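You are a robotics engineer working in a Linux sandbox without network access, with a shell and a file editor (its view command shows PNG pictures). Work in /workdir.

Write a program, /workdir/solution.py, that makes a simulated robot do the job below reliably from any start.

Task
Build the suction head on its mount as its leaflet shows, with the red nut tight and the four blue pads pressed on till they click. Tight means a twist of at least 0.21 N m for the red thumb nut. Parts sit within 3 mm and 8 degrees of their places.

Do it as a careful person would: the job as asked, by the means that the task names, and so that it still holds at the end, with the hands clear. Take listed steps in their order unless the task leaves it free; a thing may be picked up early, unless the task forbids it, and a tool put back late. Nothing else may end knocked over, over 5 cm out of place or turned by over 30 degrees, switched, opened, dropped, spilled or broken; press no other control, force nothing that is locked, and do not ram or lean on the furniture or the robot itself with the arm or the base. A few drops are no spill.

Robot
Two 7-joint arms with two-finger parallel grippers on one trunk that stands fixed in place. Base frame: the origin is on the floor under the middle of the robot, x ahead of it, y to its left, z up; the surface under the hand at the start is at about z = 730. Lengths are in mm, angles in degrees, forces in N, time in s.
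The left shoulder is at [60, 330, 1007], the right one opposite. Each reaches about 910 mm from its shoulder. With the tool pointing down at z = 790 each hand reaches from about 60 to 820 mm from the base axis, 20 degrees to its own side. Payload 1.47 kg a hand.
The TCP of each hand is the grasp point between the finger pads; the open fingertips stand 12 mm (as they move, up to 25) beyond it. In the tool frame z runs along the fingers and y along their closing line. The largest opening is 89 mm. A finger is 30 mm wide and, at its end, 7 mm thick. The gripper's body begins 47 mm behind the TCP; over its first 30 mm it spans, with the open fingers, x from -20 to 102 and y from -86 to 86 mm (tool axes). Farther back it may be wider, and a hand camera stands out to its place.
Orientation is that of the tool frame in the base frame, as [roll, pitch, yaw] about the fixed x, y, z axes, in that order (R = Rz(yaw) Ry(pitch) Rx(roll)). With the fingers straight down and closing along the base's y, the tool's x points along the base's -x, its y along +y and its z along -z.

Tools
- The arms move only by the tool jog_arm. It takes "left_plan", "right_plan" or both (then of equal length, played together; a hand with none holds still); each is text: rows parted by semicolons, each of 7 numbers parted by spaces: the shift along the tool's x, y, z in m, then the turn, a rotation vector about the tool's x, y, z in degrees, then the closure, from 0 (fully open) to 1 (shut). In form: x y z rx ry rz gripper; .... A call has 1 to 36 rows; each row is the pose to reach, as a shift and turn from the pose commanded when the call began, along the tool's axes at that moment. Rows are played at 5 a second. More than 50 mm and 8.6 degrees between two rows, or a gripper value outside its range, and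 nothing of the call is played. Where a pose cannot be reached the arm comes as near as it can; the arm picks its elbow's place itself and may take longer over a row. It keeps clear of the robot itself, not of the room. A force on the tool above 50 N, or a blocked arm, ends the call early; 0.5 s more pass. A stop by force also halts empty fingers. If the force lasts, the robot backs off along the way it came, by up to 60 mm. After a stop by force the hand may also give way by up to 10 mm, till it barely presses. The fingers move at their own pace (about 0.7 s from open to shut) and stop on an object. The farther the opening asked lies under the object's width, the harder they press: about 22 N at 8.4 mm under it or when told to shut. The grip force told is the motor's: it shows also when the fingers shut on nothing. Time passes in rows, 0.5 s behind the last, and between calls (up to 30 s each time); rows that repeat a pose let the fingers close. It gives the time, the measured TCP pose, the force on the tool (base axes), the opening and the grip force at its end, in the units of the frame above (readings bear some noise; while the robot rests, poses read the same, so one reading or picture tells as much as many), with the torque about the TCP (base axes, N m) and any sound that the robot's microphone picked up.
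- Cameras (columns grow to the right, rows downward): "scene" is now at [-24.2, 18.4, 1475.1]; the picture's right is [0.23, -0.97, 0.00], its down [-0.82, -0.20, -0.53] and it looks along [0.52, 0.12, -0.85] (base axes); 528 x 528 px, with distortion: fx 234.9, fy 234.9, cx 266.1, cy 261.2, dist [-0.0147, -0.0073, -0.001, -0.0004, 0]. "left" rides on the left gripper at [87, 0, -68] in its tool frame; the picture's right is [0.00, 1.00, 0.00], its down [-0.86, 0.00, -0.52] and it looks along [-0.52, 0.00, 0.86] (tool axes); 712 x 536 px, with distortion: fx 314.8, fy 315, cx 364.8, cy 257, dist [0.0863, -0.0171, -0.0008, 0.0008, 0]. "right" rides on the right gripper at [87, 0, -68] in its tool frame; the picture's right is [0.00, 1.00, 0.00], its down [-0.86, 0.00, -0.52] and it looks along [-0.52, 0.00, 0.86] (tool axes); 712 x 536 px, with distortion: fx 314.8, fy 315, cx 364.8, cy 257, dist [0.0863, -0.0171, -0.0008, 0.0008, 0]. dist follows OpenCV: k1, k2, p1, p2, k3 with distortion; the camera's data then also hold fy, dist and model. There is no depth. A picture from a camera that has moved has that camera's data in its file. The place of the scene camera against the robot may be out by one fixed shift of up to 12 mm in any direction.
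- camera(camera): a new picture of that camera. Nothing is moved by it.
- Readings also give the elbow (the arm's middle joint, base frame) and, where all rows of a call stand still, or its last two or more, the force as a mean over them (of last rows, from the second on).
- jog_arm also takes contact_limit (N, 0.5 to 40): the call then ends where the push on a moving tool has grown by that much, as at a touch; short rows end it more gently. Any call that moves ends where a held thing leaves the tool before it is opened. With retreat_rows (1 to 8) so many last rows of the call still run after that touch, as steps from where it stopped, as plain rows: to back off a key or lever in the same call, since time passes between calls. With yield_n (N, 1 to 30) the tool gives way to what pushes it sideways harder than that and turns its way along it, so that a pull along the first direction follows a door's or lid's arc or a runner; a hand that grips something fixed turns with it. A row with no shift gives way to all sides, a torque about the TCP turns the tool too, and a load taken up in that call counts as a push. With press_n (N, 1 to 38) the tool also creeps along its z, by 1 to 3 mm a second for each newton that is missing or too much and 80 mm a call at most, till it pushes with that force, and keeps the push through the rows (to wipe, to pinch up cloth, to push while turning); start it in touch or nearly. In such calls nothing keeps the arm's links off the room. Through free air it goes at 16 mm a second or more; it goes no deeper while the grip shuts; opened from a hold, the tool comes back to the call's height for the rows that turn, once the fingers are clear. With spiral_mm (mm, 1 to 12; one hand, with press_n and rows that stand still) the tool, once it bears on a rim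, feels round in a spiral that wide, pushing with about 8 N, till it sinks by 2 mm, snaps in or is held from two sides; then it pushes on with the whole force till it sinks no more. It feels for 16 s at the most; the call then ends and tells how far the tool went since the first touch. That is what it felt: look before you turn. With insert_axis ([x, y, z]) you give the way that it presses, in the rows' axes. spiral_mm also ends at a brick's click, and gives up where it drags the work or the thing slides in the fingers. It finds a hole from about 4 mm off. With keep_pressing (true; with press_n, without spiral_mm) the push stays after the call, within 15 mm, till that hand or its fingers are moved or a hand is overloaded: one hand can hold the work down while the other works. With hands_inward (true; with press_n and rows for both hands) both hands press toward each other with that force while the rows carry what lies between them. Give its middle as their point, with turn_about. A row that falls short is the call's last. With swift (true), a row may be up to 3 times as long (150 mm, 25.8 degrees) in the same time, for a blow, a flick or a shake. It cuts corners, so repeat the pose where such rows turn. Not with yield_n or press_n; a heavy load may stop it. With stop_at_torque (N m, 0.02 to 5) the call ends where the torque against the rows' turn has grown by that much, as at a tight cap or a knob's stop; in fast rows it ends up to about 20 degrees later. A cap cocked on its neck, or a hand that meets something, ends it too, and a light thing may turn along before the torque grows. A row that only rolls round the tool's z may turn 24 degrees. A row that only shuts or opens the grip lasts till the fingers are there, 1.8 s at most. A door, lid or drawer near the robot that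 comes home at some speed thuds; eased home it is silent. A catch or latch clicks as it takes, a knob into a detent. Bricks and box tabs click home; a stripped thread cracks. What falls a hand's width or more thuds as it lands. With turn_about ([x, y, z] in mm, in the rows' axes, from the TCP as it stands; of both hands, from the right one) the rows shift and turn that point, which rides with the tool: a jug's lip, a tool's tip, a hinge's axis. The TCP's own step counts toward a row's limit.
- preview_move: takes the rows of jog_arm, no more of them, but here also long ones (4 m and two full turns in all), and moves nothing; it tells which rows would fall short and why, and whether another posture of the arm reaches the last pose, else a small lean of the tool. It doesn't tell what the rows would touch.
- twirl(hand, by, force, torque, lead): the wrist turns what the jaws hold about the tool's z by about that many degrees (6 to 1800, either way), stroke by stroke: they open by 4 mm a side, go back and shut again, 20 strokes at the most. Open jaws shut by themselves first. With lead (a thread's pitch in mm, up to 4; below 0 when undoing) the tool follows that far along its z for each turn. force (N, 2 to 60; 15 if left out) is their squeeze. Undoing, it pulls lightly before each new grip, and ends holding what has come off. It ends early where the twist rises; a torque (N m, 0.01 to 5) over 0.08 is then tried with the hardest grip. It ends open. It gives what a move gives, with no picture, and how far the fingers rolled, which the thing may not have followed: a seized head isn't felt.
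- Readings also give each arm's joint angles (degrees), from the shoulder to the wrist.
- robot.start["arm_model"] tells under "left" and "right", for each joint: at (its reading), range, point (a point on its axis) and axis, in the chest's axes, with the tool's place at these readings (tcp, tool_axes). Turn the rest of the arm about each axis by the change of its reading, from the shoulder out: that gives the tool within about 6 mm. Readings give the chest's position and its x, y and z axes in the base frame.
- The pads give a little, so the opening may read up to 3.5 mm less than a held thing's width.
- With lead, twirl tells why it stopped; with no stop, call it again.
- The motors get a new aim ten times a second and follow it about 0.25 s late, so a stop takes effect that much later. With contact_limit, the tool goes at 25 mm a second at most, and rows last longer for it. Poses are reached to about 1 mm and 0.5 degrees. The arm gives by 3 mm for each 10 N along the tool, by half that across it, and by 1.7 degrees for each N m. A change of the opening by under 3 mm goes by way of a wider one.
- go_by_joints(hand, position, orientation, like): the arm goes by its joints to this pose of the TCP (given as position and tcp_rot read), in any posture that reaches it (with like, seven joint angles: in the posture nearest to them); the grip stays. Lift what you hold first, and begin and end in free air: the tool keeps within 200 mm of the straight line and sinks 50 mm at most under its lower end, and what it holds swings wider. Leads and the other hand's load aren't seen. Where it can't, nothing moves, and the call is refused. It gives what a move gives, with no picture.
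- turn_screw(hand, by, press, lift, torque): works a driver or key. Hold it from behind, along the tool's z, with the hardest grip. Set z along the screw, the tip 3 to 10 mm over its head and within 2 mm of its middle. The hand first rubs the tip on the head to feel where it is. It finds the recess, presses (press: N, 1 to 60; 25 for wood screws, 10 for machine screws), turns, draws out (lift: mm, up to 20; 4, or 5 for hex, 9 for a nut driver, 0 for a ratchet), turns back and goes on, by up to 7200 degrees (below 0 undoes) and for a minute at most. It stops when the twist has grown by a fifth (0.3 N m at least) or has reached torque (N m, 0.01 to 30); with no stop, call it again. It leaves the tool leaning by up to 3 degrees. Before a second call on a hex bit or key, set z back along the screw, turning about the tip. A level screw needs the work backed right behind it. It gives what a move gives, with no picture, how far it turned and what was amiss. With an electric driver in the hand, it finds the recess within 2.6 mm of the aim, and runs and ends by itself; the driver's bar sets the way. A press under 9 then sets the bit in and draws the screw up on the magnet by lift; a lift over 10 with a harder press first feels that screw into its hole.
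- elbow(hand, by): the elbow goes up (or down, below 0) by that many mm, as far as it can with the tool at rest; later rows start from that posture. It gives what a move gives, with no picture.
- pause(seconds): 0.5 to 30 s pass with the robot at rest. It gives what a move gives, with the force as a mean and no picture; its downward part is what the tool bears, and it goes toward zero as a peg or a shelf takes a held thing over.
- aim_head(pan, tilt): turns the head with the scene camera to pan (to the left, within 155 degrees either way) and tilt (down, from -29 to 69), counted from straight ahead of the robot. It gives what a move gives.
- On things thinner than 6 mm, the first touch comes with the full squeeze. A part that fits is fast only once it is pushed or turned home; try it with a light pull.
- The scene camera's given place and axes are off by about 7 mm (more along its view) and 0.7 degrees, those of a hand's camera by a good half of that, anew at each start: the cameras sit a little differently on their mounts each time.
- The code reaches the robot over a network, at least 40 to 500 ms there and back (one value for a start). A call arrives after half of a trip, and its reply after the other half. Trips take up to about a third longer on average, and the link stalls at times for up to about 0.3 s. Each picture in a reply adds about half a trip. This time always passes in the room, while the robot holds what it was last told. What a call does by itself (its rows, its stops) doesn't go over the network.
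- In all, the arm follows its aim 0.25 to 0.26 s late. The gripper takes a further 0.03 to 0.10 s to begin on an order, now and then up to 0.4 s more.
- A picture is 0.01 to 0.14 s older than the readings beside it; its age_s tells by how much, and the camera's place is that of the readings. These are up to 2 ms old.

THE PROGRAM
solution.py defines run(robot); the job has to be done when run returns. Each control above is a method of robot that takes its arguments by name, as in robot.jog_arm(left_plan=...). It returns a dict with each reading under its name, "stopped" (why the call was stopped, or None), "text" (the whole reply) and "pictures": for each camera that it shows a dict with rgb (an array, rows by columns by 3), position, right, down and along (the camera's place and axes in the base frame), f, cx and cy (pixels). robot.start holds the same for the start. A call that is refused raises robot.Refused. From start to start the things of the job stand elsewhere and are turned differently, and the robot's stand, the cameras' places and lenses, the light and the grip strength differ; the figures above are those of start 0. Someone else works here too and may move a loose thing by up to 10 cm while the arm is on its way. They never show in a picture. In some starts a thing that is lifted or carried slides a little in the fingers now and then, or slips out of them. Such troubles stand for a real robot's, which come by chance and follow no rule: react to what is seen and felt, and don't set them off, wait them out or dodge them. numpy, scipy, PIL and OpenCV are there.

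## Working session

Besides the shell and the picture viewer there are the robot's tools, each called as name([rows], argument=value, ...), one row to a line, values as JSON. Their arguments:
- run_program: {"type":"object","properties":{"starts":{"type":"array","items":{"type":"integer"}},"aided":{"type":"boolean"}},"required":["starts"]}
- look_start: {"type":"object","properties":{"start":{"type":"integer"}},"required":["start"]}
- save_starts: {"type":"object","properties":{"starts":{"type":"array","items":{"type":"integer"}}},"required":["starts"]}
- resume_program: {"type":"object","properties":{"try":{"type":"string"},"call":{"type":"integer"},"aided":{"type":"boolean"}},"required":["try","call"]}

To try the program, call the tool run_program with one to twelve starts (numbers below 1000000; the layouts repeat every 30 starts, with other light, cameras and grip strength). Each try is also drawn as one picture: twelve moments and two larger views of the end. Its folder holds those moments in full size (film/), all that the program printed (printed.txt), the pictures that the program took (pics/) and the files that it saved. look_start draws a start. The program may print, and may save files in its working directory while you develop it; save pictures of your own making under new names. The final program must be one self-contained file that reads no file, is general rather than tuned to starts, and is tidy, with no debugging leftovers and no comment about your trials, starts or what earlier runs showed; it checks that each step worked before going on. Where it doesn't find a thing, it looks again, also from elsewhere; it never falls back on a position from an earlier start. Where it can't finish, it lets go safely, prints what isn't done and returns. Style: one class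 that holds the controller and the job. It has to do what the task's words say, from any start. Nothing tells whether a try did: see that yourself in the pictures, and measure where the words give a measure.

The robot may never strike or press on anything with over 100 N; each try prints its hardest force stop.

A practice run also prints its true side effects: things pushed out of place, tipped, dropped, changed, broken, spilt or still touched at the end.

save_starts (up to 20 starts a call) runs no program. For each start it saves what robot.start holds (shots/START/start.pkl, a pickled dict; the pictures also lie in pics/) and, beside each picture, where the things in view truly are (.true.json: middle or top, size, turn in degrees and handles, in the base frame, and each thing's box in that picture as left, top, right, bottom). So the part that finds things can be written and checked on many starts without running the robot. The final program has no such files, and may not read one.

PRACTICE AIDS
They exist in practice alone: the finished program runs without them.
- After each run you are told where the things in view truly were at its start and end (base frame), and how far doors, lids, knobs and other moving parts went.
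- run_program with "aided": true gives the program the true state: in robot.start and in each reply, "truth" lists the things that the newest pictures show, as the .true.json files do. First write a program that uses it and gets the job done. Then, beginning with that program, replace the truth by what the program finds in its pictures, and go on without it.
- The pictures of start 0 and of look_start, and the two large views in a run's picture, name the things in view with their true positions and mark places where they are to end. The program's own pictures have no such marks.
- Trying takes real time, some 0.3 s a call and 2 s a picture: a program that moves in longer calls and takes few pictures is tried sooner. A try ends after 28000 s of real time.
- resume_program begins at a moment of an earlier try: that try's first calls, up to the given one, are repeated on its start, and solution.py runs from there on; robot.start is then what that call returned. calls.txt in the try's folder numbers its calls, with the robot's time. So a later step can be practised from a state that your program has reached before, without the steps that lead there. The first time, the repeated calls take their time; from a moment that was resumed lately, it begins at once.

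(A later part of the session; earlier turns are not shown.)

```bash
cd /workdir; wc -l dev/src/*; cat dev/src/a_head.py dev/src/a_init.py dev/src/b_see.py
```

```text
   87 dev/src/a_head.py
   26 dev/src/a_init.py
  201 dev/src/b_see.py
  185 dev/src/c_find.py
  283 dev/src/d_move.py
  288 dev/src/e_job.py
  188 dev/src/f_build.py
 1258 total
"""Builds the suction head on its mount.

Order of the leaflet: coupling, seal, filter, sleeve, seal, cross, red nut, four pads.
Everything is found with the hand cameras, by fitting the parts' outlines to the pictures.
Lengths are in mm, angles in degrees, places in the base frame.
"""
from types import SimpleNamespace as Record

import cv2
import numpy as np
from scipy.spatial.transform import Rotation

HANDS = ("left", "right")
SHOULDERS = {"left": np.array([60.0, 330.0, 1007.0]), "right": np.array([60.0, -330.0, 1007.0])}
UP = np.array([0.0, 0.0, 1.0])
TABLE = 730.0

# Outer profiles (radius, height over the underside) of the round bodies.
PROFILES = {
    "mount": [(41.7, 0), (41.7, 11.7)],
    "coupling": [(27.7, 0.5), (27.7, 19.6)],
    "seal": [(26.8, 0), (26.8, 4.8)],
    "filter": [(21.7, 1.5), (21.7, 27.6), (19.2, 30)],
    "sleeve": [(26.7, 0), (26.7, 29.7)],
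    "cross": [(27.8, 0), (27.8, 11.7)],
    "nut": [(15.4, 4.5), (15.4, 14.7)],
    "pad": [(9.2, 0), (9.2, 11), (13.9, 15), (9, 19), (14.9, 27)],
}
POST = [(8.0, 26.0), (8.0, 59.5), (4.0, 72.0), (4.0, 86.0)]     # the post on the coupling
# Hue, hue tolerance and least saturation of the coloured parts; then hue and least saturation in glare.
TINTS = {"seal": (20, 8, 0.53, 52, 0.38), "sleeve": (151, 22, 0.32, 165, 0.14), "nut": (2, 10, 0.3, 8, 0.26),
         "pad": (215, 14, 0.46, 185, 0.22), "wood": (33, 10, 0.24, 53, 0.15)}
# The others are all but colourless: their range of brightness, against that of the whole picture.
GREYS = {"mount": (0.8, 9.0), "coupling": (0.0, 1.35), "filter": (0.95, 9.0), "cross": (0.8, 9.0)}
# Heights at which an upright part may rest: on the table, on a board, on its pedestal.
RESTS = {"pad": np.array([0.0, 8.0]), "seal": np.array([0.0, 8.0, 15.8])}
LYING = {"pad": 75.0, "coupling": 107.0}     # how far these lean when they lie on their sides
NIPPLES = 54.0 * np.array([[1, 0, 0], [0, 1, 0], [-1, 0, 0], [0, -1, 0]])
# Width across the fingers, height of the held spot, and how far the fingertips pass that spot.
GRIPS = {"coupling": (9.6, 66.5, 5.0), "seal": (53.8, 2.5, 4.5), "filter": (43.3, 21.0, 9.0),
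         "sleeve": (52.8, 21.0, 9.0), "cross": (60.8, 6.0, 3.8), "nut": (31.2, 9.5, 5.5), "pad": (29.0, 27.0, 16.0)}
# The leaflet's steps: part, height of its underside when seated, and how far it slides down a close fit.
STEPS = [("coupling", 12.0, 9.0), ("seal", 31.8, 51.0), ("filter", 36.7, 46.0), ("sleeve", 36.7, 31.0),
         ("seal", 66.7, 16.0), ("cross", 71.7, 27.0), ("nut", 83.6, 7.0), *[("pad", 83.6, 10.0)] * 4]
ORDER = [kind for kind, _, _ in STEPS]
KEYED = ("coupling", "cross")   # these sit on a square
THREAD = 8.0                # how far above its seat the nut takes the thread
PITCH = 1.25
TRAVEL = TABLE + 160.0      # height of the TCP on its ways
TILTS = (-30.0, 60.0)       # how far the tool can lean close over the table
ENTRY = 50.0                # length of the last way to a part, along the fingers
SHADOW = 110.0              # a part this near to the mount may be hidden under the cross
LEAFLET = 420.0             # width of the leaflet
STATION = 440.0             # how far to each side of the mount the next leaflets begin


def turn(axis, degrees):
    return Rotation.from_euler(axis, degrees, degrees=True).as_matrix()


def wrap(angle, period=360.0):
    return (angle + period / 2) % period - period / 2


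def heading(vector):
    return np.degrees(np.arctan2(vector[1], vector[0]))


def circle(radius, height, count=24, shift=0.0):
    angles = (np.arange(count) + shift) * 2 * np.pi / count
    return np.c_[radius * np.cos(angles), radius * np.sin(angles), np.full(count, height)]


def tool_axes(yaw, tilt):
    """Tool frame with its camera side toward yaw and its fingers leaning that way by tilt."""
    return turn("z", yaw) @ turn("y", -tilt) @ np.diag([1.0, -1.0, -1.0])


def fingertip(width):
    """How far the fingertips stand beyond the TCP at an opening."""
    return np.sqrt(55.0 ** 2 - (width / 2 - 9.0) ** 2) - 30.0


class Setback(Exception):
    """A step did not go as it should."""


class Builder:
    """Sees, moves and builds."""

    def __init__(self, robot):
        self.robot = robot
        self.state = robot.start
        self.shapes = self.make_shapes()
        self.cameras = {}
        for hand in HANDS:
            picture = robot.start["pictures"][hand]
            tool = Rotation.from_euler("xyz", self.state[hand + "_tcp_rot"], degrees=True).as_matrix()
            self.cameras[hand] = Record(given=tool.T @ np.array([picture["right"], picture["down"], picture["along"]]).T,
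                                        place=tool.T @ (np.array(picture["position"]) - self.state[hand + "_position"]),
                                        error=np.zeros(7))
        self.aims = {hand: self.pose(hand) for hand in HANDS}
        self.openings = {hand: 89.0 for hand in HANDS}
        self.mount = self.leaflet = self.held = self.area = self.retreat = None
        self.mounts = {}            # the mount as each hand measures it
        self.parts = []             # loose parts
        self.built = []             # seated parts
        self.overview = []          # the last pictures of the whole bench
        self.boards = np.zeros((0, 3))
        self.blocked = []           # poses that an arm did not get to
        self.placed = False         # whether the part of the present step has been put on
        self.clicked = False        # whether it has been heard to snap in

    # ------------------------------------------------------------------ shapes

    @staticmethod
    def lathe(profile, creases=False, count=48):
        """Edge samples of a round body: point, tangent, both faces' normals, crease flag."""
        def ring(radial, height, shift=0.0):
            return circle(radial, height, count, shift)
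        corners = np.array([(0, profile[0][1]), *profile, (0, profile[-1][1])], float)
        steps = np.diff(corners, axis=0)
        lengths = np.linalg.norm(steps, axis=1)
        steps /= lengths[:, None]
        rows = []
        for i, (radius, height) in enumerate(profile):
            (r0, z0), (r1, z1) = steps[i], steps[i + 1]
            crease = np.full(count, creases and i == len(profile) - 1)
            rows.append(np.c_[ring(radius, height), ring(1, 0, count / 4), ring(z0, -r0), ring(z1, -r1), crease])
            for along in np.arange(2.0, lengths[i + 1] - 1, 2.5) if i + 1 < len(profile) else ():
                rows.append(np.c_[ring(radius + along * r1, height + along * z1), ring(r1, z1),
                                  ring(z1, -r1, -0.5), ring(z1, -r1, 0.5), np.zeros(count)])
        return np.vstack(rows)

    @staticmethod
    def lugs(yaws, inner, outer, half, height):
        """Edge samples round the tops of straight arms that stand out from a hub."""
        side = np.arange(inner + 2, outer - 1, 3.0)
        rows = [[x, s * half, height, 1, 0, 0, 0, s, 0, 0, 0, 1, 1] for x in side for s in (-1, 1)]
        rows += [[outer, y, height, 0, 1, 0, 1, 0, 0, 0, 0, 1, 1] for y in np.linspace(2 - half, half - 2, 7)]
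        rows = np.array(rows, float)
        return np.vstack([np.c_[(rows[:, :12].reshape(-1, 3) @ turn("z", yaw).T).reshape(-1, 12), rows[:, 12]]
                          for yaw in yaws])

    def make_shapes(self):
        shapes = {kind: self.lathe(profile, kind == "coupling") for kind, profile in PROFILES.items()}
        shapes["low seal"] = self.lathe(PROFILES["seal"], True)[-48:]       # near the bench its side is lost in the shadow
        shapes["lying coupling"] = np.vstack([self.lathe(PROFILES["coupling"]), self.lathe(POST[:2])[48:], self.lathe(POST[2:])[48:]])
        disc, hub = (self.lathe(PROFILES[kind], True, 72) for kind in ("mount", "cross"))
        shapes["mount"] = np.vstack([disc[disc[:, 12] > 0], self.lugs((0, 180), 42, 61.9, 11.8, 4.3)])
        hub = hub[(hub[:, 12] > 0) & (np.abs(hub[:, :2]).min(axis=1) > 13)]
        shapes["cross"] = np.vstack([hub, self.lugs((0, 90, 180, 270), 26, 66.8, 10.8, 11.5)])
        return shapes

    # ------------------------------------------------------------------ pictures

    def make_view(self, hand, picture, readings):
        """A picture with the pose of the tool that took it."""
        given = np.array([picture["right"], picture["down"], picture["along"]]).T
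        image = cv2.GaussianBlur(np.asarray(picture["rgb"], np.float32), (0, 0), 0.7)
        hsv = cv2.cvtColor(image / 255, cv2.COLOR_RGB2HSV)
        return Record(hand=hand, image=image, hsv=hsv, level=np.median(hsv[..., 2]),
                      tcp=np.array(readings[hand + "_position"], float),
                      tool=Rotation.from_matrix(given @ self.cameras[hand].given.T).as_matrix(),
                      width=readings[hand + "_grip_width"], dist=np.array(picture["dist"], float),
                      lens=np.array([[picture["f"], 0, picture["cx"]], [0, picture["fy"], picture["cy"]], [0, 0, 1]]))

    def eye(self, view):
        """Place and axes of the camera of a view, with the calibration applied."""
        camera = self.cameras[view.hand]
        axes = view.tool @ camera.given
        place = view.tcp + view.tool @ camera.place + axes @ camera.error[:3] + UP * camera.error[6]
        return place, axes @ Rotation.from_rotvec(camera.error[3:6]).as_matrix()

    def project(self, view, points):
        place, axes = self.eye(view)
        local = (points - place) @ axes
        x, y = np.clip(local[:, :2] / np.maximum(local[:, 2:], 1.0), -1.6, 1.6).T
        k1, k2, p1, p2, k3 = view.dist
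        r2 = x * x + y * y
        gain = 1 + r2 * (k1 + r2 * (k2 + r2 * k3))
        bent = np.c_[x * gain + 2 * p1 * x * y + p2 * (r2 + 2 * x * x), y * gain + 2 * p2 * x * y + p1 * (r2 + 2 * y * y)]
        return bent * np.diag(view.lens)[:2] + view.lens[:2, 2]

    def on_plane(self, view, pixel, height):
        """Where the ray through a pixel meets a level plane, or None."""
        place, axes = self.eye(view)
        ray = axes @ np.r_[cv2.undistortPoints(np.array([[pixel]], float), view.lens, view.dist).ravel(), 1]
        return place + ray * (height - place[2]) / ray[2] if ray[2] < -0.3 else None

    def visible(self, view, points, margin=6):
        """Which points lie in the picture and are not hidden by the gripper."""
        pixels = self.project(view, points)
        seen = np.all((pixels > margin) & (pixels < np.array(view.image.shape[1::-1]) - margin), axis=1)
        tcp = view.tcp + UP * self.cameras[view.hand].error[6]
        start, ends = (self.eye(view)[0] - tcp) @ view.tool, (points - tcp) @ view.tool
        for x in (17.0, 0.0, -17.0):
            share = (start[0] - x) / np.maximum(start[0] - ends[:, 0], 1e-6)
            _, y, z = (start + (ends - start) * share[:, None]).T
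            back, beside = fingertip(view.width) + 1.5 - z, np.abs(y) - view.width / 2
            finger = (back > 0) & (beside > -0.5) & (beside < 11 + 0.5 * back)
            seen &= ~((share < 1) & (finger | (z < -38)))
        return seen

    def colours_at(self, view, points):
        """The colours that the view shows at some points; not a number where they are hidden."""
        pixels = self.project(view, points)[None].astype(np.float32)
        return np.where(self.visible(view, points)[:, None], cv2.remap(view.image, pixels, None, cv2.INTER_LINEAR)[0], np.nan)

    @staticmethod
    def tinted(kind, hsv, strictness=1.0):
        hue, tolerance, saturation, pale_hue, pale_saturation = TINTS[kind]
        glare = np.clip(wrap(hsv[..., 0] - hue) / (pale_hue - hue), 0, 1) * (hsv[..., 2] > 0.96)
        return ((np.abs(wrap(hsv[..., 0] - hue - glare * (pale_hue - hue))) < tolerance) & (hsv[..., 2] > 0.06)
                & (hsv[..., 1] > strictness * (saturation + glare * (pale_saturation - saturation))))

    def from_above(self, view, centre, half, scale=1.5):
        """The picture redrawn as a map of the level plane through centre: colours, validity, places."""
        ticks = np.arange(-half, half + 0.1, scale)
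        places = centre + np.dstack([*np.meshgrid(ticks, ticks, indexing="ij"), np.zeros((len(ticks),) * 2)])
        pixels = self.project(view, places.reshape(-1, 3)).reshape(len(ticks), -1, 2).astype(np.float32)
        valid = self.visible(view, places.reshape(-1, 3)).reshape(len(ticks), -1)
        return cv2.remap(view.image, pixels, None, cv2.INTER_LINEAR, borderMode=cv2.BORDER_REPLICATE), valid, places

    # ------------------------------------------------------------------ fitting outlines

    def outline(self, view, part):
        """The part's edge samples that the view should show: places, pixels, outward normals and lengths."""
        posture = "lying " if part.axes[2, 2] < 0.7 else "low " if part.place[2] < TABLE + 24 else ""
        shape = self.shapes.get(posture + part.kind, self.shapes[part.kind])
        points = shape[:, :3] @ part.axes.T + part.place
        tangents, first, second = (shape[:, i:i + 3] @ part.axes.T for i in (3, 6, 9))
        toward = self.eye(view)[0] - points
        front, other = (first * toward).sum(axis=1) > 0, (second * toward).sum(axis=1) > 0
        keep = (front != other) | (front & other & (shape[:, 12] > 0))
        points, tangents, outward = points[keep], tangents[keep], (first + second)[keep]
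        pixels = self.project(view, points)
        normals = (self.project(view, points + 0.2 * tangents) - pixels)[:, ::-1] * [1, -1]
        lengths = np.linalg.norm(normals, axis=1) + 1e-9
        normals *= (np.sign(((self.project(view, points + 0.2 * outward) - pixels) * normals).sum(axis=1)) / lengths)[:, None]
        keep = self.visible(view, points)
        share = keep.mean()
        x, y, z = ((points - view.tcp) @ view.tool).T
        keep &= (np.abs(x) > 25) | (np.abs(y) < view.width / 2 - 2.5) | (z > fingertip(view.width) + 6)
        if part.kind == "pad":
            rings = [self.project(view, circle(r, z) @ part.axes.T + part.place) for r, z in PROFILES["pad"]]
            for pair in zip(rings, rings[1:]):
                hull = cv2.convexHull(np.vstack(pair).astype(np.float32))
                keep &= np.array([cv2.pointPolygonTest(hull, tuple(p), False) < 0 for p in pixels + normals])
        return points[keep], pixels[keep], normals[keep], lengths[keep] / lengths.max(), share

    def find_edges(self, view, kind, pixels, normals, reach):
        """Offsets along the normals to the likeliest edges, and which of them are real."""
        offsets = np.arange(-reach - 3, reach + 3.1, 0.5)
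        lines = (pixels[:, None] + offsets[None, :, None] * normals[:, None]).astype(np.float32)
        colours = np.clip(cv2.remap(view.image, lines, None, cv2.INTER_CUBIC, borderMode=cv2.BORDER_REPLICATE), 0, 255)
        slope = np.linalg.norm(colours[:, 6:-4] - colours[:, 4:-6], axis=2)
        offsets = offsets[5:-5]
        if kind in TINTS:
            hsv = cv2.cvtColor(colours / 255, cv2.COLOR_RGB2HSV)
            inside, chroma = self.tinted(kind, hsv), self.tinted(kind, hsv, 0.4) * hsv[..., 1] * hsv[..., 2]
            fitting = (inside[:, :-10] | inside[:, 2:-8]) & ~inside[:, 10:]
            if kind == "seal":
                fitting |= chroma[:, 2:-8] > 1.3 * chroma[:, 10:] + 0.08
        elif kind == "filter":
            fitting = colours[:, :-10].min(axis=2) > colours[:, 10:].min(axis=2) + 10
        else:
            fitting = np.ones(slope.shape, bool)
        before, peak, after = slope[:, :-2], slope[:, 1:-1], slope[:, 2:]
        merit = np.sqrt(peak) * np.exp(-0.5 * (offsets[1:-1] / reach) ** 2)
        merit *= (peak >= before) & (peak > after) & (peak > 5) & fitting[:, 1:-1]
        best = (np.arange(len(pixels)), merit.argmax(axis=1))
        fine = 0.25 * (before - after)[best] / np.minimum((before - 2 * peak + after)[best], -1e-6)
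        return offsets[1:-1][best[1]] + fine, merit[best] > 0

    def fit(self, parts, views, spreads, reaches=(8, 6, 4, 3, 2, 2), frame=np.eye(3), calibrate=None):
        """Moves the parts' outlines onto the edges in the views, and with them one camera if asked.

        spreads tells how far each part may stray: three shifts and three turns along the axes of frame.
        Each part gets a score: the share of its outline that was found.
        """
        size = 6 * len(parts)
        stray = np.r_[np.ravel(np.array([*spreads, (4, 4, 4, 0.5, 0.5, 0.5)]) * np.repeat([1, np.pi / 180], 3)), 2.0]
        gone = np.r_[np.zeros(size), self.cameras[calibrate].error if calibrate else np.zeros(7)]
        for reach in reaches:
            normal, pull = np.diag(stray ** -2.0), -gone / stray ** 2
            for i, part in enumerate(parts):
                hits = total = part.shown = 0
                for view in views:
                    points, pixels, normals, lengths, share = self.outline(view, part)
                    if share < 0.4 or len(points) < 12:
                        continue
                    errors, real = self.find_edges(view, part.kind, pixels, normals, reach)
                    hits, total = hits + np.sum(lengths * real * np.clip(1.8 - np.abs(errors), 0, 1)), total + lengths.sum()
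                    part.shown = max(part.shown, share)
                    place, axes = self.eye(view)
                    local = (points - place) @ axes
                    sense = np.c_[normals, -(normals * local[:, :2]).sum(axis=1) / local[:, 2]] * view.lens[0, 0] / local[:, 2:]
                    rows = np.zeros((len(points), size + 7))
                    rows[:, 6 * i:6 * i + 6] = np.c_[sense @ axes.T @ frame, np.cross(points - part.place, sense @ axes.T) @ frame]
                    if calibrate:
                        rows[:, size:] = np.c_[-sense, -np.cross(local, sense), -sense @ axes[2]]
                    weights = lengths * real / (1 + (errors / max(0.4, reach / 5)) ** 2)
                    normal += rows.T @ (rows * weights[:, None])
                    pull += rows.T @ (weights * errors)
                part.score = hits / max(total, 1)
            step = np.linalg.solve(normal, pull)
            gone += step
            for part, change in zip(parts, step[:size].reshape(-1, 6)):
                part.place = part.place + frame @ change[:3]
                part.axes = Rotation.from_rotvec(frame @ change[3:]).as_matrix() @ part.axes
            if calibrate:
                self.cameras[calibrate].error = gone[size:].copy()
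```

```bash
cd /workdir; cat dev/src/c_find.py; cat /tmp/lc.py
```

```text
    # ------------------------------------------------------------------ finding things

    @staticmethod
    def middle(part):
        return part.place + part.axes[:, 2] * PROFILES[part.kind][-1][1] / 2

    @staticmethod
    def lean(part):
        return np.degrees(np.arccos(np.clip(part.axes[2, 2], -1, 1)))

    @staticmethod
    def lowest(part):
        """Height of the part's lowest point."""
        rise = part.axes[2, 2]
        rings = [(0, 0), *PROFILES[part.kind], *POST * (part.kind == "coupling")]
        return part.place[2] + min(z * rise - r * np.sqrt(max(0.0, 1 - rise ** 2)) for r, z in rings)

    def laid(self, kind, view, pixel, axes):
        """A part with these axes, resting on the table where a pixel shows its middle."""
        part = Record(kind=kind, place=np.zeros(3), axes=axes)
        part.place[2] = TABLE - self.lowest(part)
        part.place = part.place + self.on_plane(view, pixel, self.middle(part)[2]) - self.middle(part)
        return part

    def blobs(self, view, kind, known):
        """Middle pixels of the patches that have a part's colour and about its size, but for the known parts."""
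        if kind in TINTS:
            mask = self.tinted(kind, view.hsv).astype(np.uint8)
        elif kind == "coupling":
            mask = np.uint8(view.hsv[..., 2] < 0.75 * view.level)
        else:
            mask = np.uint8((view.hsv[..., 1] < 0.2) & (view.hsv[..., 2] > 1.3 * view.level))
        for part in known:
            body = np.vstack([circle(radius + 1.5, height) for radius, height in PROFILES[kind]]) @ part.axes.T + part.place
            cv2.fillConvexPoly(mask, cv2.convexHull(self.project(view, body).round().astype(np.int32)), 0)
        mask = cv2.morphologyEx(mask, cv2.MORPH_OPEN, np.ones((3, 3)))
        for contour in cv2.findContours(mask, cv2.RETR_EXTERNAL, cv2.CHAIN_APPROX_SIMPLE)[0]:
            moments = cv2.moments(cv2.convexHull(contour))
            if moments["m00"] < 80:
                continue
            pixel = (moments["m10"] / moments["m00"], moments["m01"] / moments["m00"])
            spot = self.on_plane(view, pixel, TABLE + 15)
            if spot is not None and self.before_leaflet(spot) > 0:
                place, axes = self.eye(view)
                radius = max(r for r, _ in PROFILES[kind]) * view.lens[0, 0] / ((spot - place) @ axes[:, 2])
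                if 0.4 < moments["m00"] / (np.pi * radius ** 2) < 2.6:
                    yield pixel

    def matches(self, view, kind):
        """Upright parts whose top face lines up with the edges in the view."""
        shape = self.shapes[kind]
        radius, height = PROFILES[kind][-1]
        top = shape[(shape[:, 12] > 0) | (shape[:, 2] == height)]
        if kind == "filter":
            top = top * np.r_[[21 / radius] * 2, np.ones(11)]
        above, rest = self.eye(view)[0][2] - TABLE, TABLE + 12 * (kind == "seal")
        centre = self.on_plane(view, (view.lens[0, 2], 0.8 * view.lens[1, 2]), rest + height)
        colours, valid, places = self.from_above(view, centre, min(1.1 * above, 420))
        dx, dy = cv2.Sobel(colours, cv2.CV_32F, 0, 1) / 8, cv2.Sobel(colours, cv2.CV_32F, 1, 0) / 8
        xx, yy, xy = (cv2.transform(product, np.full((1, 3), 1 / 3)) for product in (dx * dx, dy * dy, dx * dy))
        field = [cv2.GaussianBlur(f * valid / (xx + yy + 12), (0, 0), 0.8) for f in (xx - yy, 2 * xy)]
        yaws = {"mount": range(0, 180, 10), "cross": range(0, 90, 5)}.get(kind, [0])
        scores = []
        for yaw in yaws:
            cells = tuple(np.round((top[:, :3] @ turn("z", yaw).T)[:, :2].T / 1.5).astype(int) + 48)
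            angles = 2 * (np.arctan2(top[:, 4], top[:, 3]) + np.radians(yaw + 90))
            kernels = np.zeros((2, 97, 97), np.float32)
            np.add.at(kernels[0], cells, np.cos(angles) / len(top))
            np.add.at(kernels[1], cells, np.sin(angles) / len(top))
            scores.append(sum(cv2.filter2D(f, -1, k, borderType=cv2.BORDER_CONSTANT) for f, k in zip(field, kernels)))
        best = np.max(scores, axis=0)
        peaks = np.argwhere((best == cv2.dilate(best, np.ones((21, 21)))) & (best > 0.25) & (self.before_leaflet(places) > 0))
        for i, j in sorted(peaks, key=lambda cell: -best[tuple(cell)])[:40 if kind in TINTS else 12]:
            yaw = yaws[int(np.argmax([score[i, j] for score in scores]))]
            yield Record(kind=kind, place=places[i, j] - UP * height, axes=turn("z", yaw))

    def looks_right(self, view, part):
        """Whether the top face of an upright part has its proper colour."""
        radius, height = PROFILES[part.kind][-1]
        face = np.vstack([circle(share * radius, height) for share in (0.7, 0.9)]) + part.place
        pixels = self.project(view, face[self.visible(view, face)]).astype(int)
        if len(pixels) < 24:
            return False
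        hsv = view.hsv[pixels[:, 1], pixels[:, 0]]
        if part.kind in TINTS:
            return self.tinted(part.kind, hsv).mean() > 0.3
        _, saturation, value = np.median(hsv, axis=0)
        darkest, brightest = np.array(GREYS[part.kind]) * min(view.level, 0.52)
        return (darkest < value < brightest and saturation < (0.42 if value < 0.4 else 0.25)
                and self.tinted("sleeve", hsv).mean() < 0.15)

    def fit_upright(self, guess, view):
        """A standing part fitted to the view, on the nearest height that it can rest at."""
        kind, fits = guess.kind, []
        sight = guess.place - self.eye(view)[0]
        for deeper in (0.0, 5.0, 10.0) if kind == "coupling" else (0.0,):
            part = Record(kind=kind, place=guess.place - sight * [1, 1, 0] * deeper / sight[2], axes=guess.axes)
            if kind in RESTS:
                self.fit([part], [view], [(12, 12, 20 if kind == "seal" else 8, 0.01, 0.01, 0.01)], (8, 6, 4, 3, 2))
                rest = min(TABLE + RESTS[kind], key=lambda height: abs(height - part.place[2]))
                part.place = part.place + sight * (rest - part.place[2]) / sight[2]
            self.fit([part], [view], [(6, 6, 0.1, 0.01, 0.01, 8 if kind in ("mount", "cross") else 0.01)])
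            fits.append(part)
        return max(fits, key=lambda part: part.score)

    def read_blob(self, view, kind, pixel):
        """The pose that explains a patch best: standing, upside down or lying on its side."""
        poses = [self.fit_upright(self.laid(kind, view, pixel, np.eye(3)), view)] if kind in TINTS else []
        if kind == "seal" or poses and poses[0].score > 0.92:
            return poses[0]
        others = [turn("z", yaw) @ turn("y", LYING.get(kind, 90)) for yaw in range(0, 360 if kind in LYING else 180, 30)]
        for axes in others + [turn("x", 180)] * (kind == "pad"):
            part = self.laid(kind, view, pixel, axes)
            loose = axes[2, 2] > -0.5
            self.fit([part], [view], [(5, 5, 2.0, 4, 4, 15) if loose else (5, 5, 0.1, 0.01, 0.01, 0.01)])
            part.score -= 0.12
            poses.append(part)
        return max(poses, key=lambda part: part.score)

    def search(self, view, kind):
        """The parts of a kind that a view may show, standing or not."""
        listed = [part for part in self.parts if part.kind == kind and part.axes[2, 2] > 0.99]
        guesses = [guess for guess in [*listed, *self.matches(view, kind)] if self.looks_right(view, guess)]
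        seen = [self.fit_upright(guess, view) for guess in guesses]
        if kind in TINTS or kind in ("filter", "coupling") and not any(part.score > 0.7 for part in seen):
            tried = []
            for sure in (0.92, 0.65):
                known = [part for part in seen if part.score > sure] + [part for part in self.built if part.kind == kind]
                pixels = [pixel for pixel in self.blobs(view, kind, known) if pixel not in tried]
                seen += [self.read_blob(view, kind, pixel) for pixel in pixels]
                tried += pixels
        return seen

    def detect(self, views, kinds):
        """The loose parts of these kinds that the views show, best first."""
        found = []
        for view in views:
            for kind in kinds:
                built = [self.project(view, self.middle(part)[None]) for part in self.built if part.kind == kind]
                least = 0.7 if kind in ("mount", "coupling", "cross", "pad") else 0.6
                for part in self.search(view, kind):
                    pixel = self.project(view, self.middle(part)[None])
                    if part.score > least and part.shown > 0.7 and all(np.linalg.norm(pixel - other) > 20 for other in built):
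                        found.append(part)
        found.sort(key=lambda part: -part.score * part.shown)
        return [part for i, part in enumerate(found) if all(self.apart(part, other) > 22 for other in found[:i])]

    def apart(self, part, other):
        return np.linalg.norm((self.middle(part) - self.middle(other))[:2])

    def find_leaflet(self, views):
        """The foot of the leaflet behind the mount: a long straight step from dark to bright."""
        contrast, leaflet = 12.0, None
        for view in views:
            colours, valid, places = self.from_above(view, self.mount.place + [200, 0, 0], 150, 2.0)
            grey = np.where(valid, colours.min(axis=2), np.nan).astype(np.float32)
            for yaw in range(-16, 17, 2):
                spin = cv2.getRotationMatrix2D((75, 75), -yaw, 1)
                turned = cv2.warpAffine(grey, spin, (151, 151), flags=cv2.INTER_NEAREST, borderValue=np.nan)
                step = np.nan_to_num(turned[4:] - turned[:-4])
                strength = np.percentile(step[:, 15:-15], 45, axis=1)
                row = int(np.argmax(strength >= 0.8 * strength.max()))
                if strength.max() > contrast:
                    away, along, _ = turn("z", yaw).T
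                    contrast, leaflet = strength.max(), Record(away=away, along=along, foot=places[75, 75] + away * 2.0 * (row - 72))
        if leaflet:
            ticks, steps = np.arange(-450, 451, 5), []
            for view in views:
                rims = [leaflet.foot + ticks[:, None] * leaflet.along + side * leaflet.away for side in (-12, 8, 16)]
                before, *behind = (self.colours_at(view, rim).min(axis=1) for rim in rims)
                steps.append(np.maximum(*behind) - before)
            votes = np.nan_to_num(np.sign(np.fmax.reduce(steps) - 0.3 * contrast))
            votes = np.convolve(votes, np.ones(int(LEAFLET / 5) + 1), "same") - 99 * (np.abs(ticks) > 150)
            middles = ticks[votes >= votes.max() - 1]
            leaflet.ends = middles.min() - LEAFLET / 2, middles.max() + LEAFLET / 2
        return leaflet

    def before_leaflet(self, points):
        """Distance of points in front of the leaning leaflet, or beside it."""
        if self.leaflet is None:
            return np.full(np.shape(points)[:-1], 1000.0)
        beyond, along = ((points - self.leaflet.foot) @ axis for axis in (self.leaflet.away, self.leaflet.along))
        beside = np.maximum(self.leaflet.ends[0] - along, along - self.leaflet.ends[1])
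        return np.maximum(0.31 * (points[..., 2] - TABLE) - 0.94 * beyond, np.minimum(beside, STATION - np.abs(along)))

exec(open('/workdir/dev/data.py').read().split("if __name__")[0])
import time
D=from_run('024_start238',90)
D=[d for d in D if int(d['id'].split(':')[1])>44]
for d in D:
    o,v=load(d); t=time.time()
    F=sorted(o.search(v,'coupling'),key=lambda p:-p.score)[:3]
    c=np.array([320,-98,757.])
    print(d['id'],o.visible(v,c[None])[0],f'{time.time()-t:.1f}s',[(o.middle(p).round(),round(heading(p.axes[:,2])),round(o.lean(p)),round(p.score,2),round(p.shown,2)) for p in F if p.score>.45])
```

```bash
cd /workdir; cat dev/src/d_move.py
```

```text
    # ------------------------------------------------------------------ moving

    @staticmethod
    def bearing(hand, place):
        return heading(place - SHOULDERS[hand])

    def pose(self, hand):
        """The measured pose, with the yaw counted the way the wrist is wound."""
        place = np.array(self.state[hand + "_position"], float) + UP * self.cameras[hand].error[6]
        axes = Rotation.from_euler("xyz", self.state[hand + "_tcp_rot"], degrees=True).as_matrix()
        wound = self.bearing(hand, place) + self.state[hand + "_joint angles"][6] * (1 if hand == "left" else -1)
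        return Record(hand=hand, place=place, axes=axes, yaw=wound + wrap(heading(axes[:, 1]) + 90 - wound),
                      tilt=np.degrees(np.arctan2(axes[2, 0], -axes[2, 2])))

    def goal(self, hand, place=None, yaw=None, tilt=None, height=None):
        """A pose to go to; what is not given stays as it was last aimed at."""
        last = self.aims[hand]
        place = np.array(last.place if place is None else place, float)
        place[2] = place[2] if height is None else height
        bearing = self.bearing(hand, place)
        yaw = last.yaw if yaw is None else bearing + wrap(yaw - bearing)
        tilt = last.tilt if tilt is None else tilt
        return Record(hand=hand, place=place, yaw=yaw, tilt=tilt, axes=tool_axes(yaw, tilt))

    def move(self, *goals, step=None, opening=None, hold=1, limit=None):
        """Moves straight to the goals. With a force limit, tells whether a touch ended the move."""
        starts = [self.pose(goal.hand) for goal in goals]
        pace = step or (22.0 if self.held else 32.0)
        count = max(max(np.linalg.norm(goal.place - start.place) / pace,
                        np.hypot(goal.yaw - start.yaw, goal.tilt - start.tilt) / 5.6, 1) for goal, start in zip(goals, starts))
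        shares = np.arange(1, np.ceil(count) + 1) / np.ceil(count)
        if step is None:
            shares = shares * shares * (3 - 2 * shares)
        rows = np.r_[shares, np.ones(hold)]
        arguments = {} if limit is None else {"contact_limit": limit}
        for goal, start in zip(goals, starts):
            self.openings[goal.hand] = self.openings[goal.hand] if opening is None else opening
            self.aims[goal.hand] = goal
            plan = []
            for share in rows[:36]:
                axes = tool_axes(start.yaw + share * (goal.yaw - start.yaw), start.tilt + share * (goal.tilt - start.tilt))
                plan.append([*start.axes.T @ (goal.place - start.place) * share / 1000,
                             *Rotation.from_matrix(start.axes.T @ axes).as_rotvec(degrees=True),
                             np.clip(1 - self.openings[goal.hand] / 89, 0, 1)])
            arguments[goal.hand + "_plan"] = "; ".join(" ".join(f"{value:.5f}" for value in row) for row in plan)
        self.state = self.robot.jog_arm(**arguments)
        stopped = self.state["stopped"]
        self.clicked |= any(sound in line for line in self.state["text"].splitlines() if line.startswith("heard")
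                            for sound in ("snap", "click"))
        gone = "left the tool" in (stopped or "")
        if self.held and (gone or self.state[self.held.hand + "_grip_width"] < self.held.width - 7):
            lost, self.held = self.held, None
            raise Setback(f"the {lost.kind} slipped out of the fingers")
        if gone or not stopped and len(shares) > 36:
            return self.move(*goals, step=step, hold=hold, limit=limit)
        if stopped and limit is None:
            raise Setback(stopped)
        for goal in goals if not stopped else ():
            now = self.pose(goal.hand)
            if np.linalg.norm(now.place - goal.place) > 15 or np.hypot(now.yaw - goal.yaw, now.tilt - goal.tilt) > 4:
                self.blocked.append(goal)
                self.aims[goal.hand] = now
                raise Setback(f"the {goal.hand} arm fell short of its goal")
        return bool(stopped)

    def settle(self, goal, within=0.4, limit=6):
        """Comes down onto a pose in small steps, till the hand stands right over it."""
        for above in (3.0, 1.5, 0.0, 0.0, 0.0):
            if self.move(self.goal(goal.hand, goal.place + UP * above, goal.yaw, goal.tilt), step=5, limit=limit):
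                return False
            if np.linalg.norm((self.pose(goal.hand).place - goal.place)[:2]) < within:
                break
        return True

    def ease(self, hand):
        """Gives way to what pushes on the hand, so that it does not jump when the fingers open."""
        for _ in range(3):
            force = np.array(self.state[hand + "_contact_force"])
            if np.linalg.norm(force) > 4:
                self.move(self.goal(hand, self.pose(hand).place + force * [0.15, 0.15, 0.3]))

    def grip(self, hand, opening):
        """Sets the fingers where the hand stands, and gives the width that they come to."""
        self.move(self.goal(hand, self.pose(hand).place), opening=opening, hold=3)
        return self.state[hand + "_grip_width"]

    def rise(self, hand, height=TRAVEL, step=None):
        place = self.pose(hand).place
        if place[2] < height - 3:
            self.move(self.goal(hand, place, height=height), step=step, hold=0)

    def travel(self, goal, opening=None):
        """Goes to a pose in free air, once the other hand is out of the way."""
        other = HANDS[goal.hand == "left"]
        self.rise(goal.hand, min(TRAVEL, goal.place[2]))
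        if np.linalg.norm(self.pose(other).place - self.parking(other).place) > 30:
            self.rise(other)
            self.move(self.parking(other), hold=0)
        start = self.pose(goal.hand)
        way = [self.goal(goal.hand, *(a + share * (b - a) for a, b in
                                      ((start.place, goal.place), (start.yaw, goal.yaw), (start.tilt, goal.tilt))))
               for share in np.linspace(0.1, 0.9, 9)]
        farthest = max(way, key=lambda pose: self.stretch(pose.hand, pose.place, pose.axes))
        if self.stretch(goal.hand, farthest.place, farthest.axes) > 634:
            self.move(self.within_reach(goal.hand, farthest.place, farthest.yaw, farthest.tilt, 600), hold=0)
        self.move(goal, opening=opening, hold=2)

    def parking(self, hand):
        place = SHOULDERS[hand] * [0, 1.5, 1] + [400, 0, 0]
        return self.goal(hand, place, self.bearing(hand, place), 0)

    def look(self, hand):
        return self.make_view(hand, self.robot.camera(camera=hand)["pictures"][hand], self.state)

    # ------------------------------------------------------------------ planning poses

    @staticmethod
    def stretch(hand, place, axes):
        """Distance from the shoulder to the wrist at a pose; the arm is straight at about 640."""
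        x, y, z = (SHOULDERS[hand] - place) @ axes
        return np.hypot(np.hypot(x, y) - 76, z + 247)

    def within_reach(self, hand, place, yaw, tilt, reach=620):
        """A goal, drawn toward the shoulder as far as the arm needs it."""
        goal = self.goal(hand, place, yaw, tilt)
        while self.stretch(hand, goal.place, goal.axes) > reach:
            goal = self.goal(hand, goal.place - 10 * turn("z", self.bearing(hand, goal.place))[:, 0], yaw, tilt)
        return goal

    def is_blocked(self, goal):
        """Whether the arm has already failed to get to a pose like this."""
        return any(goal.hand == bad.hand and np.linalg.norm((goal.place - bad.place)[:2]) < 50
                   and np.hypot(goal.yaw - bad.yaw, 2 * (goal.tilt - bad.tilt)) < 25 for bad in self.blocked)

    def builders(self):
        """The hands that can work straight down at the seat of the present step."""
        place = np.r_[self.seated(len(self.built)).place[:2], TRAVEL]
        stretches = {hand: self.stretch(hand, place, tool_axes(0, 0)) for hand in HANDS}
        return [hand for hand in HANDS if stretches[hand] < max(615, min(*stretches.values(), 634) + 1)]

    def columns(self, parts):
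        """The mount, the boards and these parts as upright columns: x, y, radius, top, underside."""
        rows = [(x, y, 4, z, 0) for x, y, z in self.boards]
        for part in [self.mount, *parts]:
            radius, height = max(r for r, _ in PROFILES[part.kind]), PROFILES[part.kind][-1][1]
            middle, base = self.middle(part), part.place[2]
            if abs(part.axes[2, 2]) < 0.9:
                rows.append((*middle[:2], np.hypot(radius, height / 2), middle[2] + radius, 0))
                continue
            underside = base * (base > TABLE + 60)
            rows.append((*middle[:2], radius, middle[2] + height / 2, underside))
            extras = {"mount": [(0, 0, 14, 20), (50, 0, 16, 7), (-50, 0, 16, 7)], "coupling": [(0, 0, 8, 86)],
                      "cross": [(*place[:2] * share, 14, top) for place in NIPPLES
                                for share, top in ((0.6, 12), (0.85, 12), (1.06, 22))]}
            rows += [(*(part.place + part.axes @ [x, y, 0])[:2], r, base + z, underside)
                     for x, y, r, z in extras.get(part.kind, ())]
        return np.array(rows)

    @staticmethod
    def gripper(width, opening):
        """Points on the fingers, what lies between them, the body, the camera and the wrist, in the tool frame."""
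        tip, gap = fingertip(width), opening / 2
        fingers = [(x, y, tip - back) for x in (-15, 0, 15) for back, out in ((0, 7), (12, 14), (24, 15), (35, 17), (45, 24))
                   for y in (-gap - out, -gap, 0, gap, gap + out)]
        knuckles = [(x, side * (gap + out), tip - back) for x in (-11, 11) for side in (-1, 1)
                    for back, out in ((50, 34), (57, 45), (64, 54), (80, 49))]
        body = [(x * half, y, z) for x in (-1, 0, 1) for y in np.linspace(-55, 55, 9)
                for half, z in ((24, -45), (27, -65), (31, -90), (34, -120), (36, -150))]
        boxes = [(x, y, z) for y in (-20, 0, 20) for x, z in
                 ((-42, -72), (-58, -72), (-58, -112), (55, -100), (71, -75), (86, -66), (100, -60), (114, -84))]
        return np.vstack([fingers, knuckles, body, boxes, circle(55, -160), circle(70, -200), circle(110, -250)])

    def clearance(self, points, columns, from_above=True):
        """The least distance of some points from the columns and the leaflet, also on their way down if asked."""
        near = np.linalg.norm(columns[:, :2] - points[0, :2], axis=1) < np.where(columns[:, 3] < TABLE + 10, 150, 400)
        x, y, radius, top, underside = columns[near].T
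        gaps = np.maximum(np.hypot(points[:, :1] - x, points[:, 1:2] - y) - radius, points[:, 2:] - top)
        if not from_above:
            gaps = np.maximum(gaps, underside - points[:, 2:])
        return min(gaps.min(initial=99), self.before_leaflet(points).min() - 4)

    def best_pose(self, goals, width, opening, others, reach=622, margin=2, entry=0.0):
        """Of these goals, the one that is easiest to reach and leaves most room, or None.

        The hand is to come straight down, and then to go along its fingers for the length of entry.
        """
        shape, columns, ranked = self.gripper(width, opening), self.columns(others), []
        for goal in goals:
            stretches = [self.stretch(goal.hand, np.r_[goal.place[:2], z], goal.axes) for z in (goal.place[2], TRAVEL)]
            wrist = abs(goal.yaw - self.bearing(goal.hand, goal.place))
            if max(stretches) > reach or min(stretches) < 170 or wrist > (135 if abs(goal.tilt) < 25 else 105):
                continue
            if self.is_blocked(goal):
                continue
            idle = np.linalg.norm(self.aims[goal.hand].place - self.parking(goal.hand).place) < 30
            strain = max(max(stretches) - 560, 8 * (max(stretches) - 605), 220 - min(stretches), 0) / 25
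            slant = abs(goal.tilt) / 5 + 3 * (goal.tilt != 0) + 3 * (abs(goal.tilt) > 25)
            ranked.append(((wrist / 70) ** 2 + slant + strain + idle, goal))
        least, best = np.inf, None
        for cost, goal in sorted(ranked, key=lambda pair: pair[0]):
            if cost - 12 >= least:
                break
            room = np.inf
            for back in np.unique(np.linspace(0, entry, 5)):
                if room > margin:
                    points = (shape - [0, 0, back]) @ goal.axes.T + goal.place
                    room = min(room, self.clearance(points, columns, back == entry))
            if room > margin and cost - min(room, 12) < least:
                least, best = cost - min(room, 12), goal
        return best

    def span(self, part):
        """The width by which a part is gripped: a coupling that does not stand is taken by its disc."""
        return 2 * PROFILES["coupling"][0][0] if part.kind == "coupling" and self.lean(part) > 20 else GRIPS[part.kind][0]

    def grasp(self, part, hand, yaw, tilt, ahead=0.0):
        """The pose from which a hand grips a part, or the spot that lies a little ahead of its middle."""
        _, height, past = GRIPS[part.kind]
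        floor = min(part.place[2] + height - past, part.place[2] + 1.5 if part.kind != "coupling" else np.inf)
        if self.lean(part) > 20 or abs(tilt) > 25:
            height, past = (21.0, 12.0) if part.kind == "pad" else (PROFILES[part.kind][-1][1] / 2, 8.0)
            floor = TABLE
        axes = tool_axes(yaw, tilt)
        spot = part.place + part.axes[:, 2] * height + ahead * turn("z", yaw)[:, 0]
        corner = spot[2] + past * axes[2, 2] - 15 * abs(axes[2, 0])
        lift = max(0, max(floor, TABLE + 1.5) - corner)
        return self.goal(hand, spot - (fingertip(self.span(part)) - past) * axes[:, 2] + UP * lift, yaw, tilt)

    @staticmethod
    def hold(part, pose, width):
        """How a part sits in a hand that grips it from a pose."""
        return Record(kind=part.kind, hand=pose.hand, width=width, pose=pose,
                      offset=(part.place - pose.place) @ pose.axes, axes=pose.axes.T @ part.axes)

    @staticmethod
    def upright_tilt(held):
        """The tilt of the tool at which a held part stands upright."""
        x, _, z = held.axes[:, 2]
        return wrap(np.degrees(np.arctan2(x, -z)) - 15, 180 if held.kind in ("seal", "filter", "sleeve", "nut") else 360) + 15

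    def plan_seat(self, held):
        """The pose in which a hand holds its part upright on the present seat, or None."""
        target, tilt = self.seated(len(self.built), held.hand), self.upright_tilt(held)
        if abs(tilt) > (6 if held.kind == "seal" else 27):
            return None
        target.place[2] += THREAD * (held.kind == "nut")
        tilt *= abs(tilt) > 1.5
        first = heading(target.axes[:, 0]) - heading(tool_axes(0, tilt) @ held.axes[:, 0])
        yaws = first + np.arange(0, 360, 90 if held.kind in KEYED else 15)
        goals = [self.goal(held.hand, target.place - tool_axes(yaw, tilt) @ held.offset, yaw, tilt) for yaw in yaws]
        others = self.parts + [part for part in self.built if part.kind in ("nut", "pad")]
        return self.best_pose(goals, held.width, held.width + 15, others, reach=634 if held is self.held else 612 if tilt else 628)

    def plan_grasp(self, part, others, direct, margin=2):
        """A grasp that lets the part go straight onto the mount, or else one to set it down anew."""
        lean, width = self.lean(part), self.span(part)

        def held(hand, yaw, tilt):
            return self.hold(part, self.grasp(part, hand, yaw, tilt), width)

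        if lean <= 20:
            square = part.kind == "cross" or hasattr(part, "skew")
            yaws = heading(part.axes[:, 0]) + 45 * (part.kind == "cross") + np.arange(0, 360, 90 if square else 10)
            tilts = (0, 8, 16, 22, -8, -16) + (-30, 34, 46, 58) * (part.kind in ("nut", "pad"))
            ways = [(hand, tilt) for hand in HANDS for tilt in tilts
                    if not direct or (tilt == 0 or part.kind != "coupling") and self.plan_seat(held(hand, yaws[0], tilt))]
            choices = [[(hand, yaw, tilt) for hand, tilt in ways for yaw in yaws]]
        elif direct:
            return None
        else:
            # Best are the grasps from which the wrist can bring the part nearest to upright.
            yaws = range(0, 360, 15) if lean > 150 else heading(part.axes[:, 2]) + np.array([0, 180])
            ways = [(hand, yaw, tilt) for hand in HANDS for yaw in yaws for tilt in (-30, -15, 0, 15, 30, 45, 58)]
            needed = np.array([self.upright_tilt(held(*way)) for way in ways])
            left = np.abs(needed - np.clip(needed, *TILTS))
            choices = [[way for way, rest in zip(ways, left) if rest < most] for most in (max(20, lean - 80), max(40, lean - 55), 180)]
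        for ways in choices:
            goals = [self.grasp(part, *way, ahead) for way in ways for ahead in ((0,) if margin > 0 else (0, -7, 7))]
            goal = self.best_pose(goals, width, width + 18, others, margin=margin, entry=ENTRY * (self.lowest(part) < TABLE + 5))
            if goal:
                return goal
        return None
```

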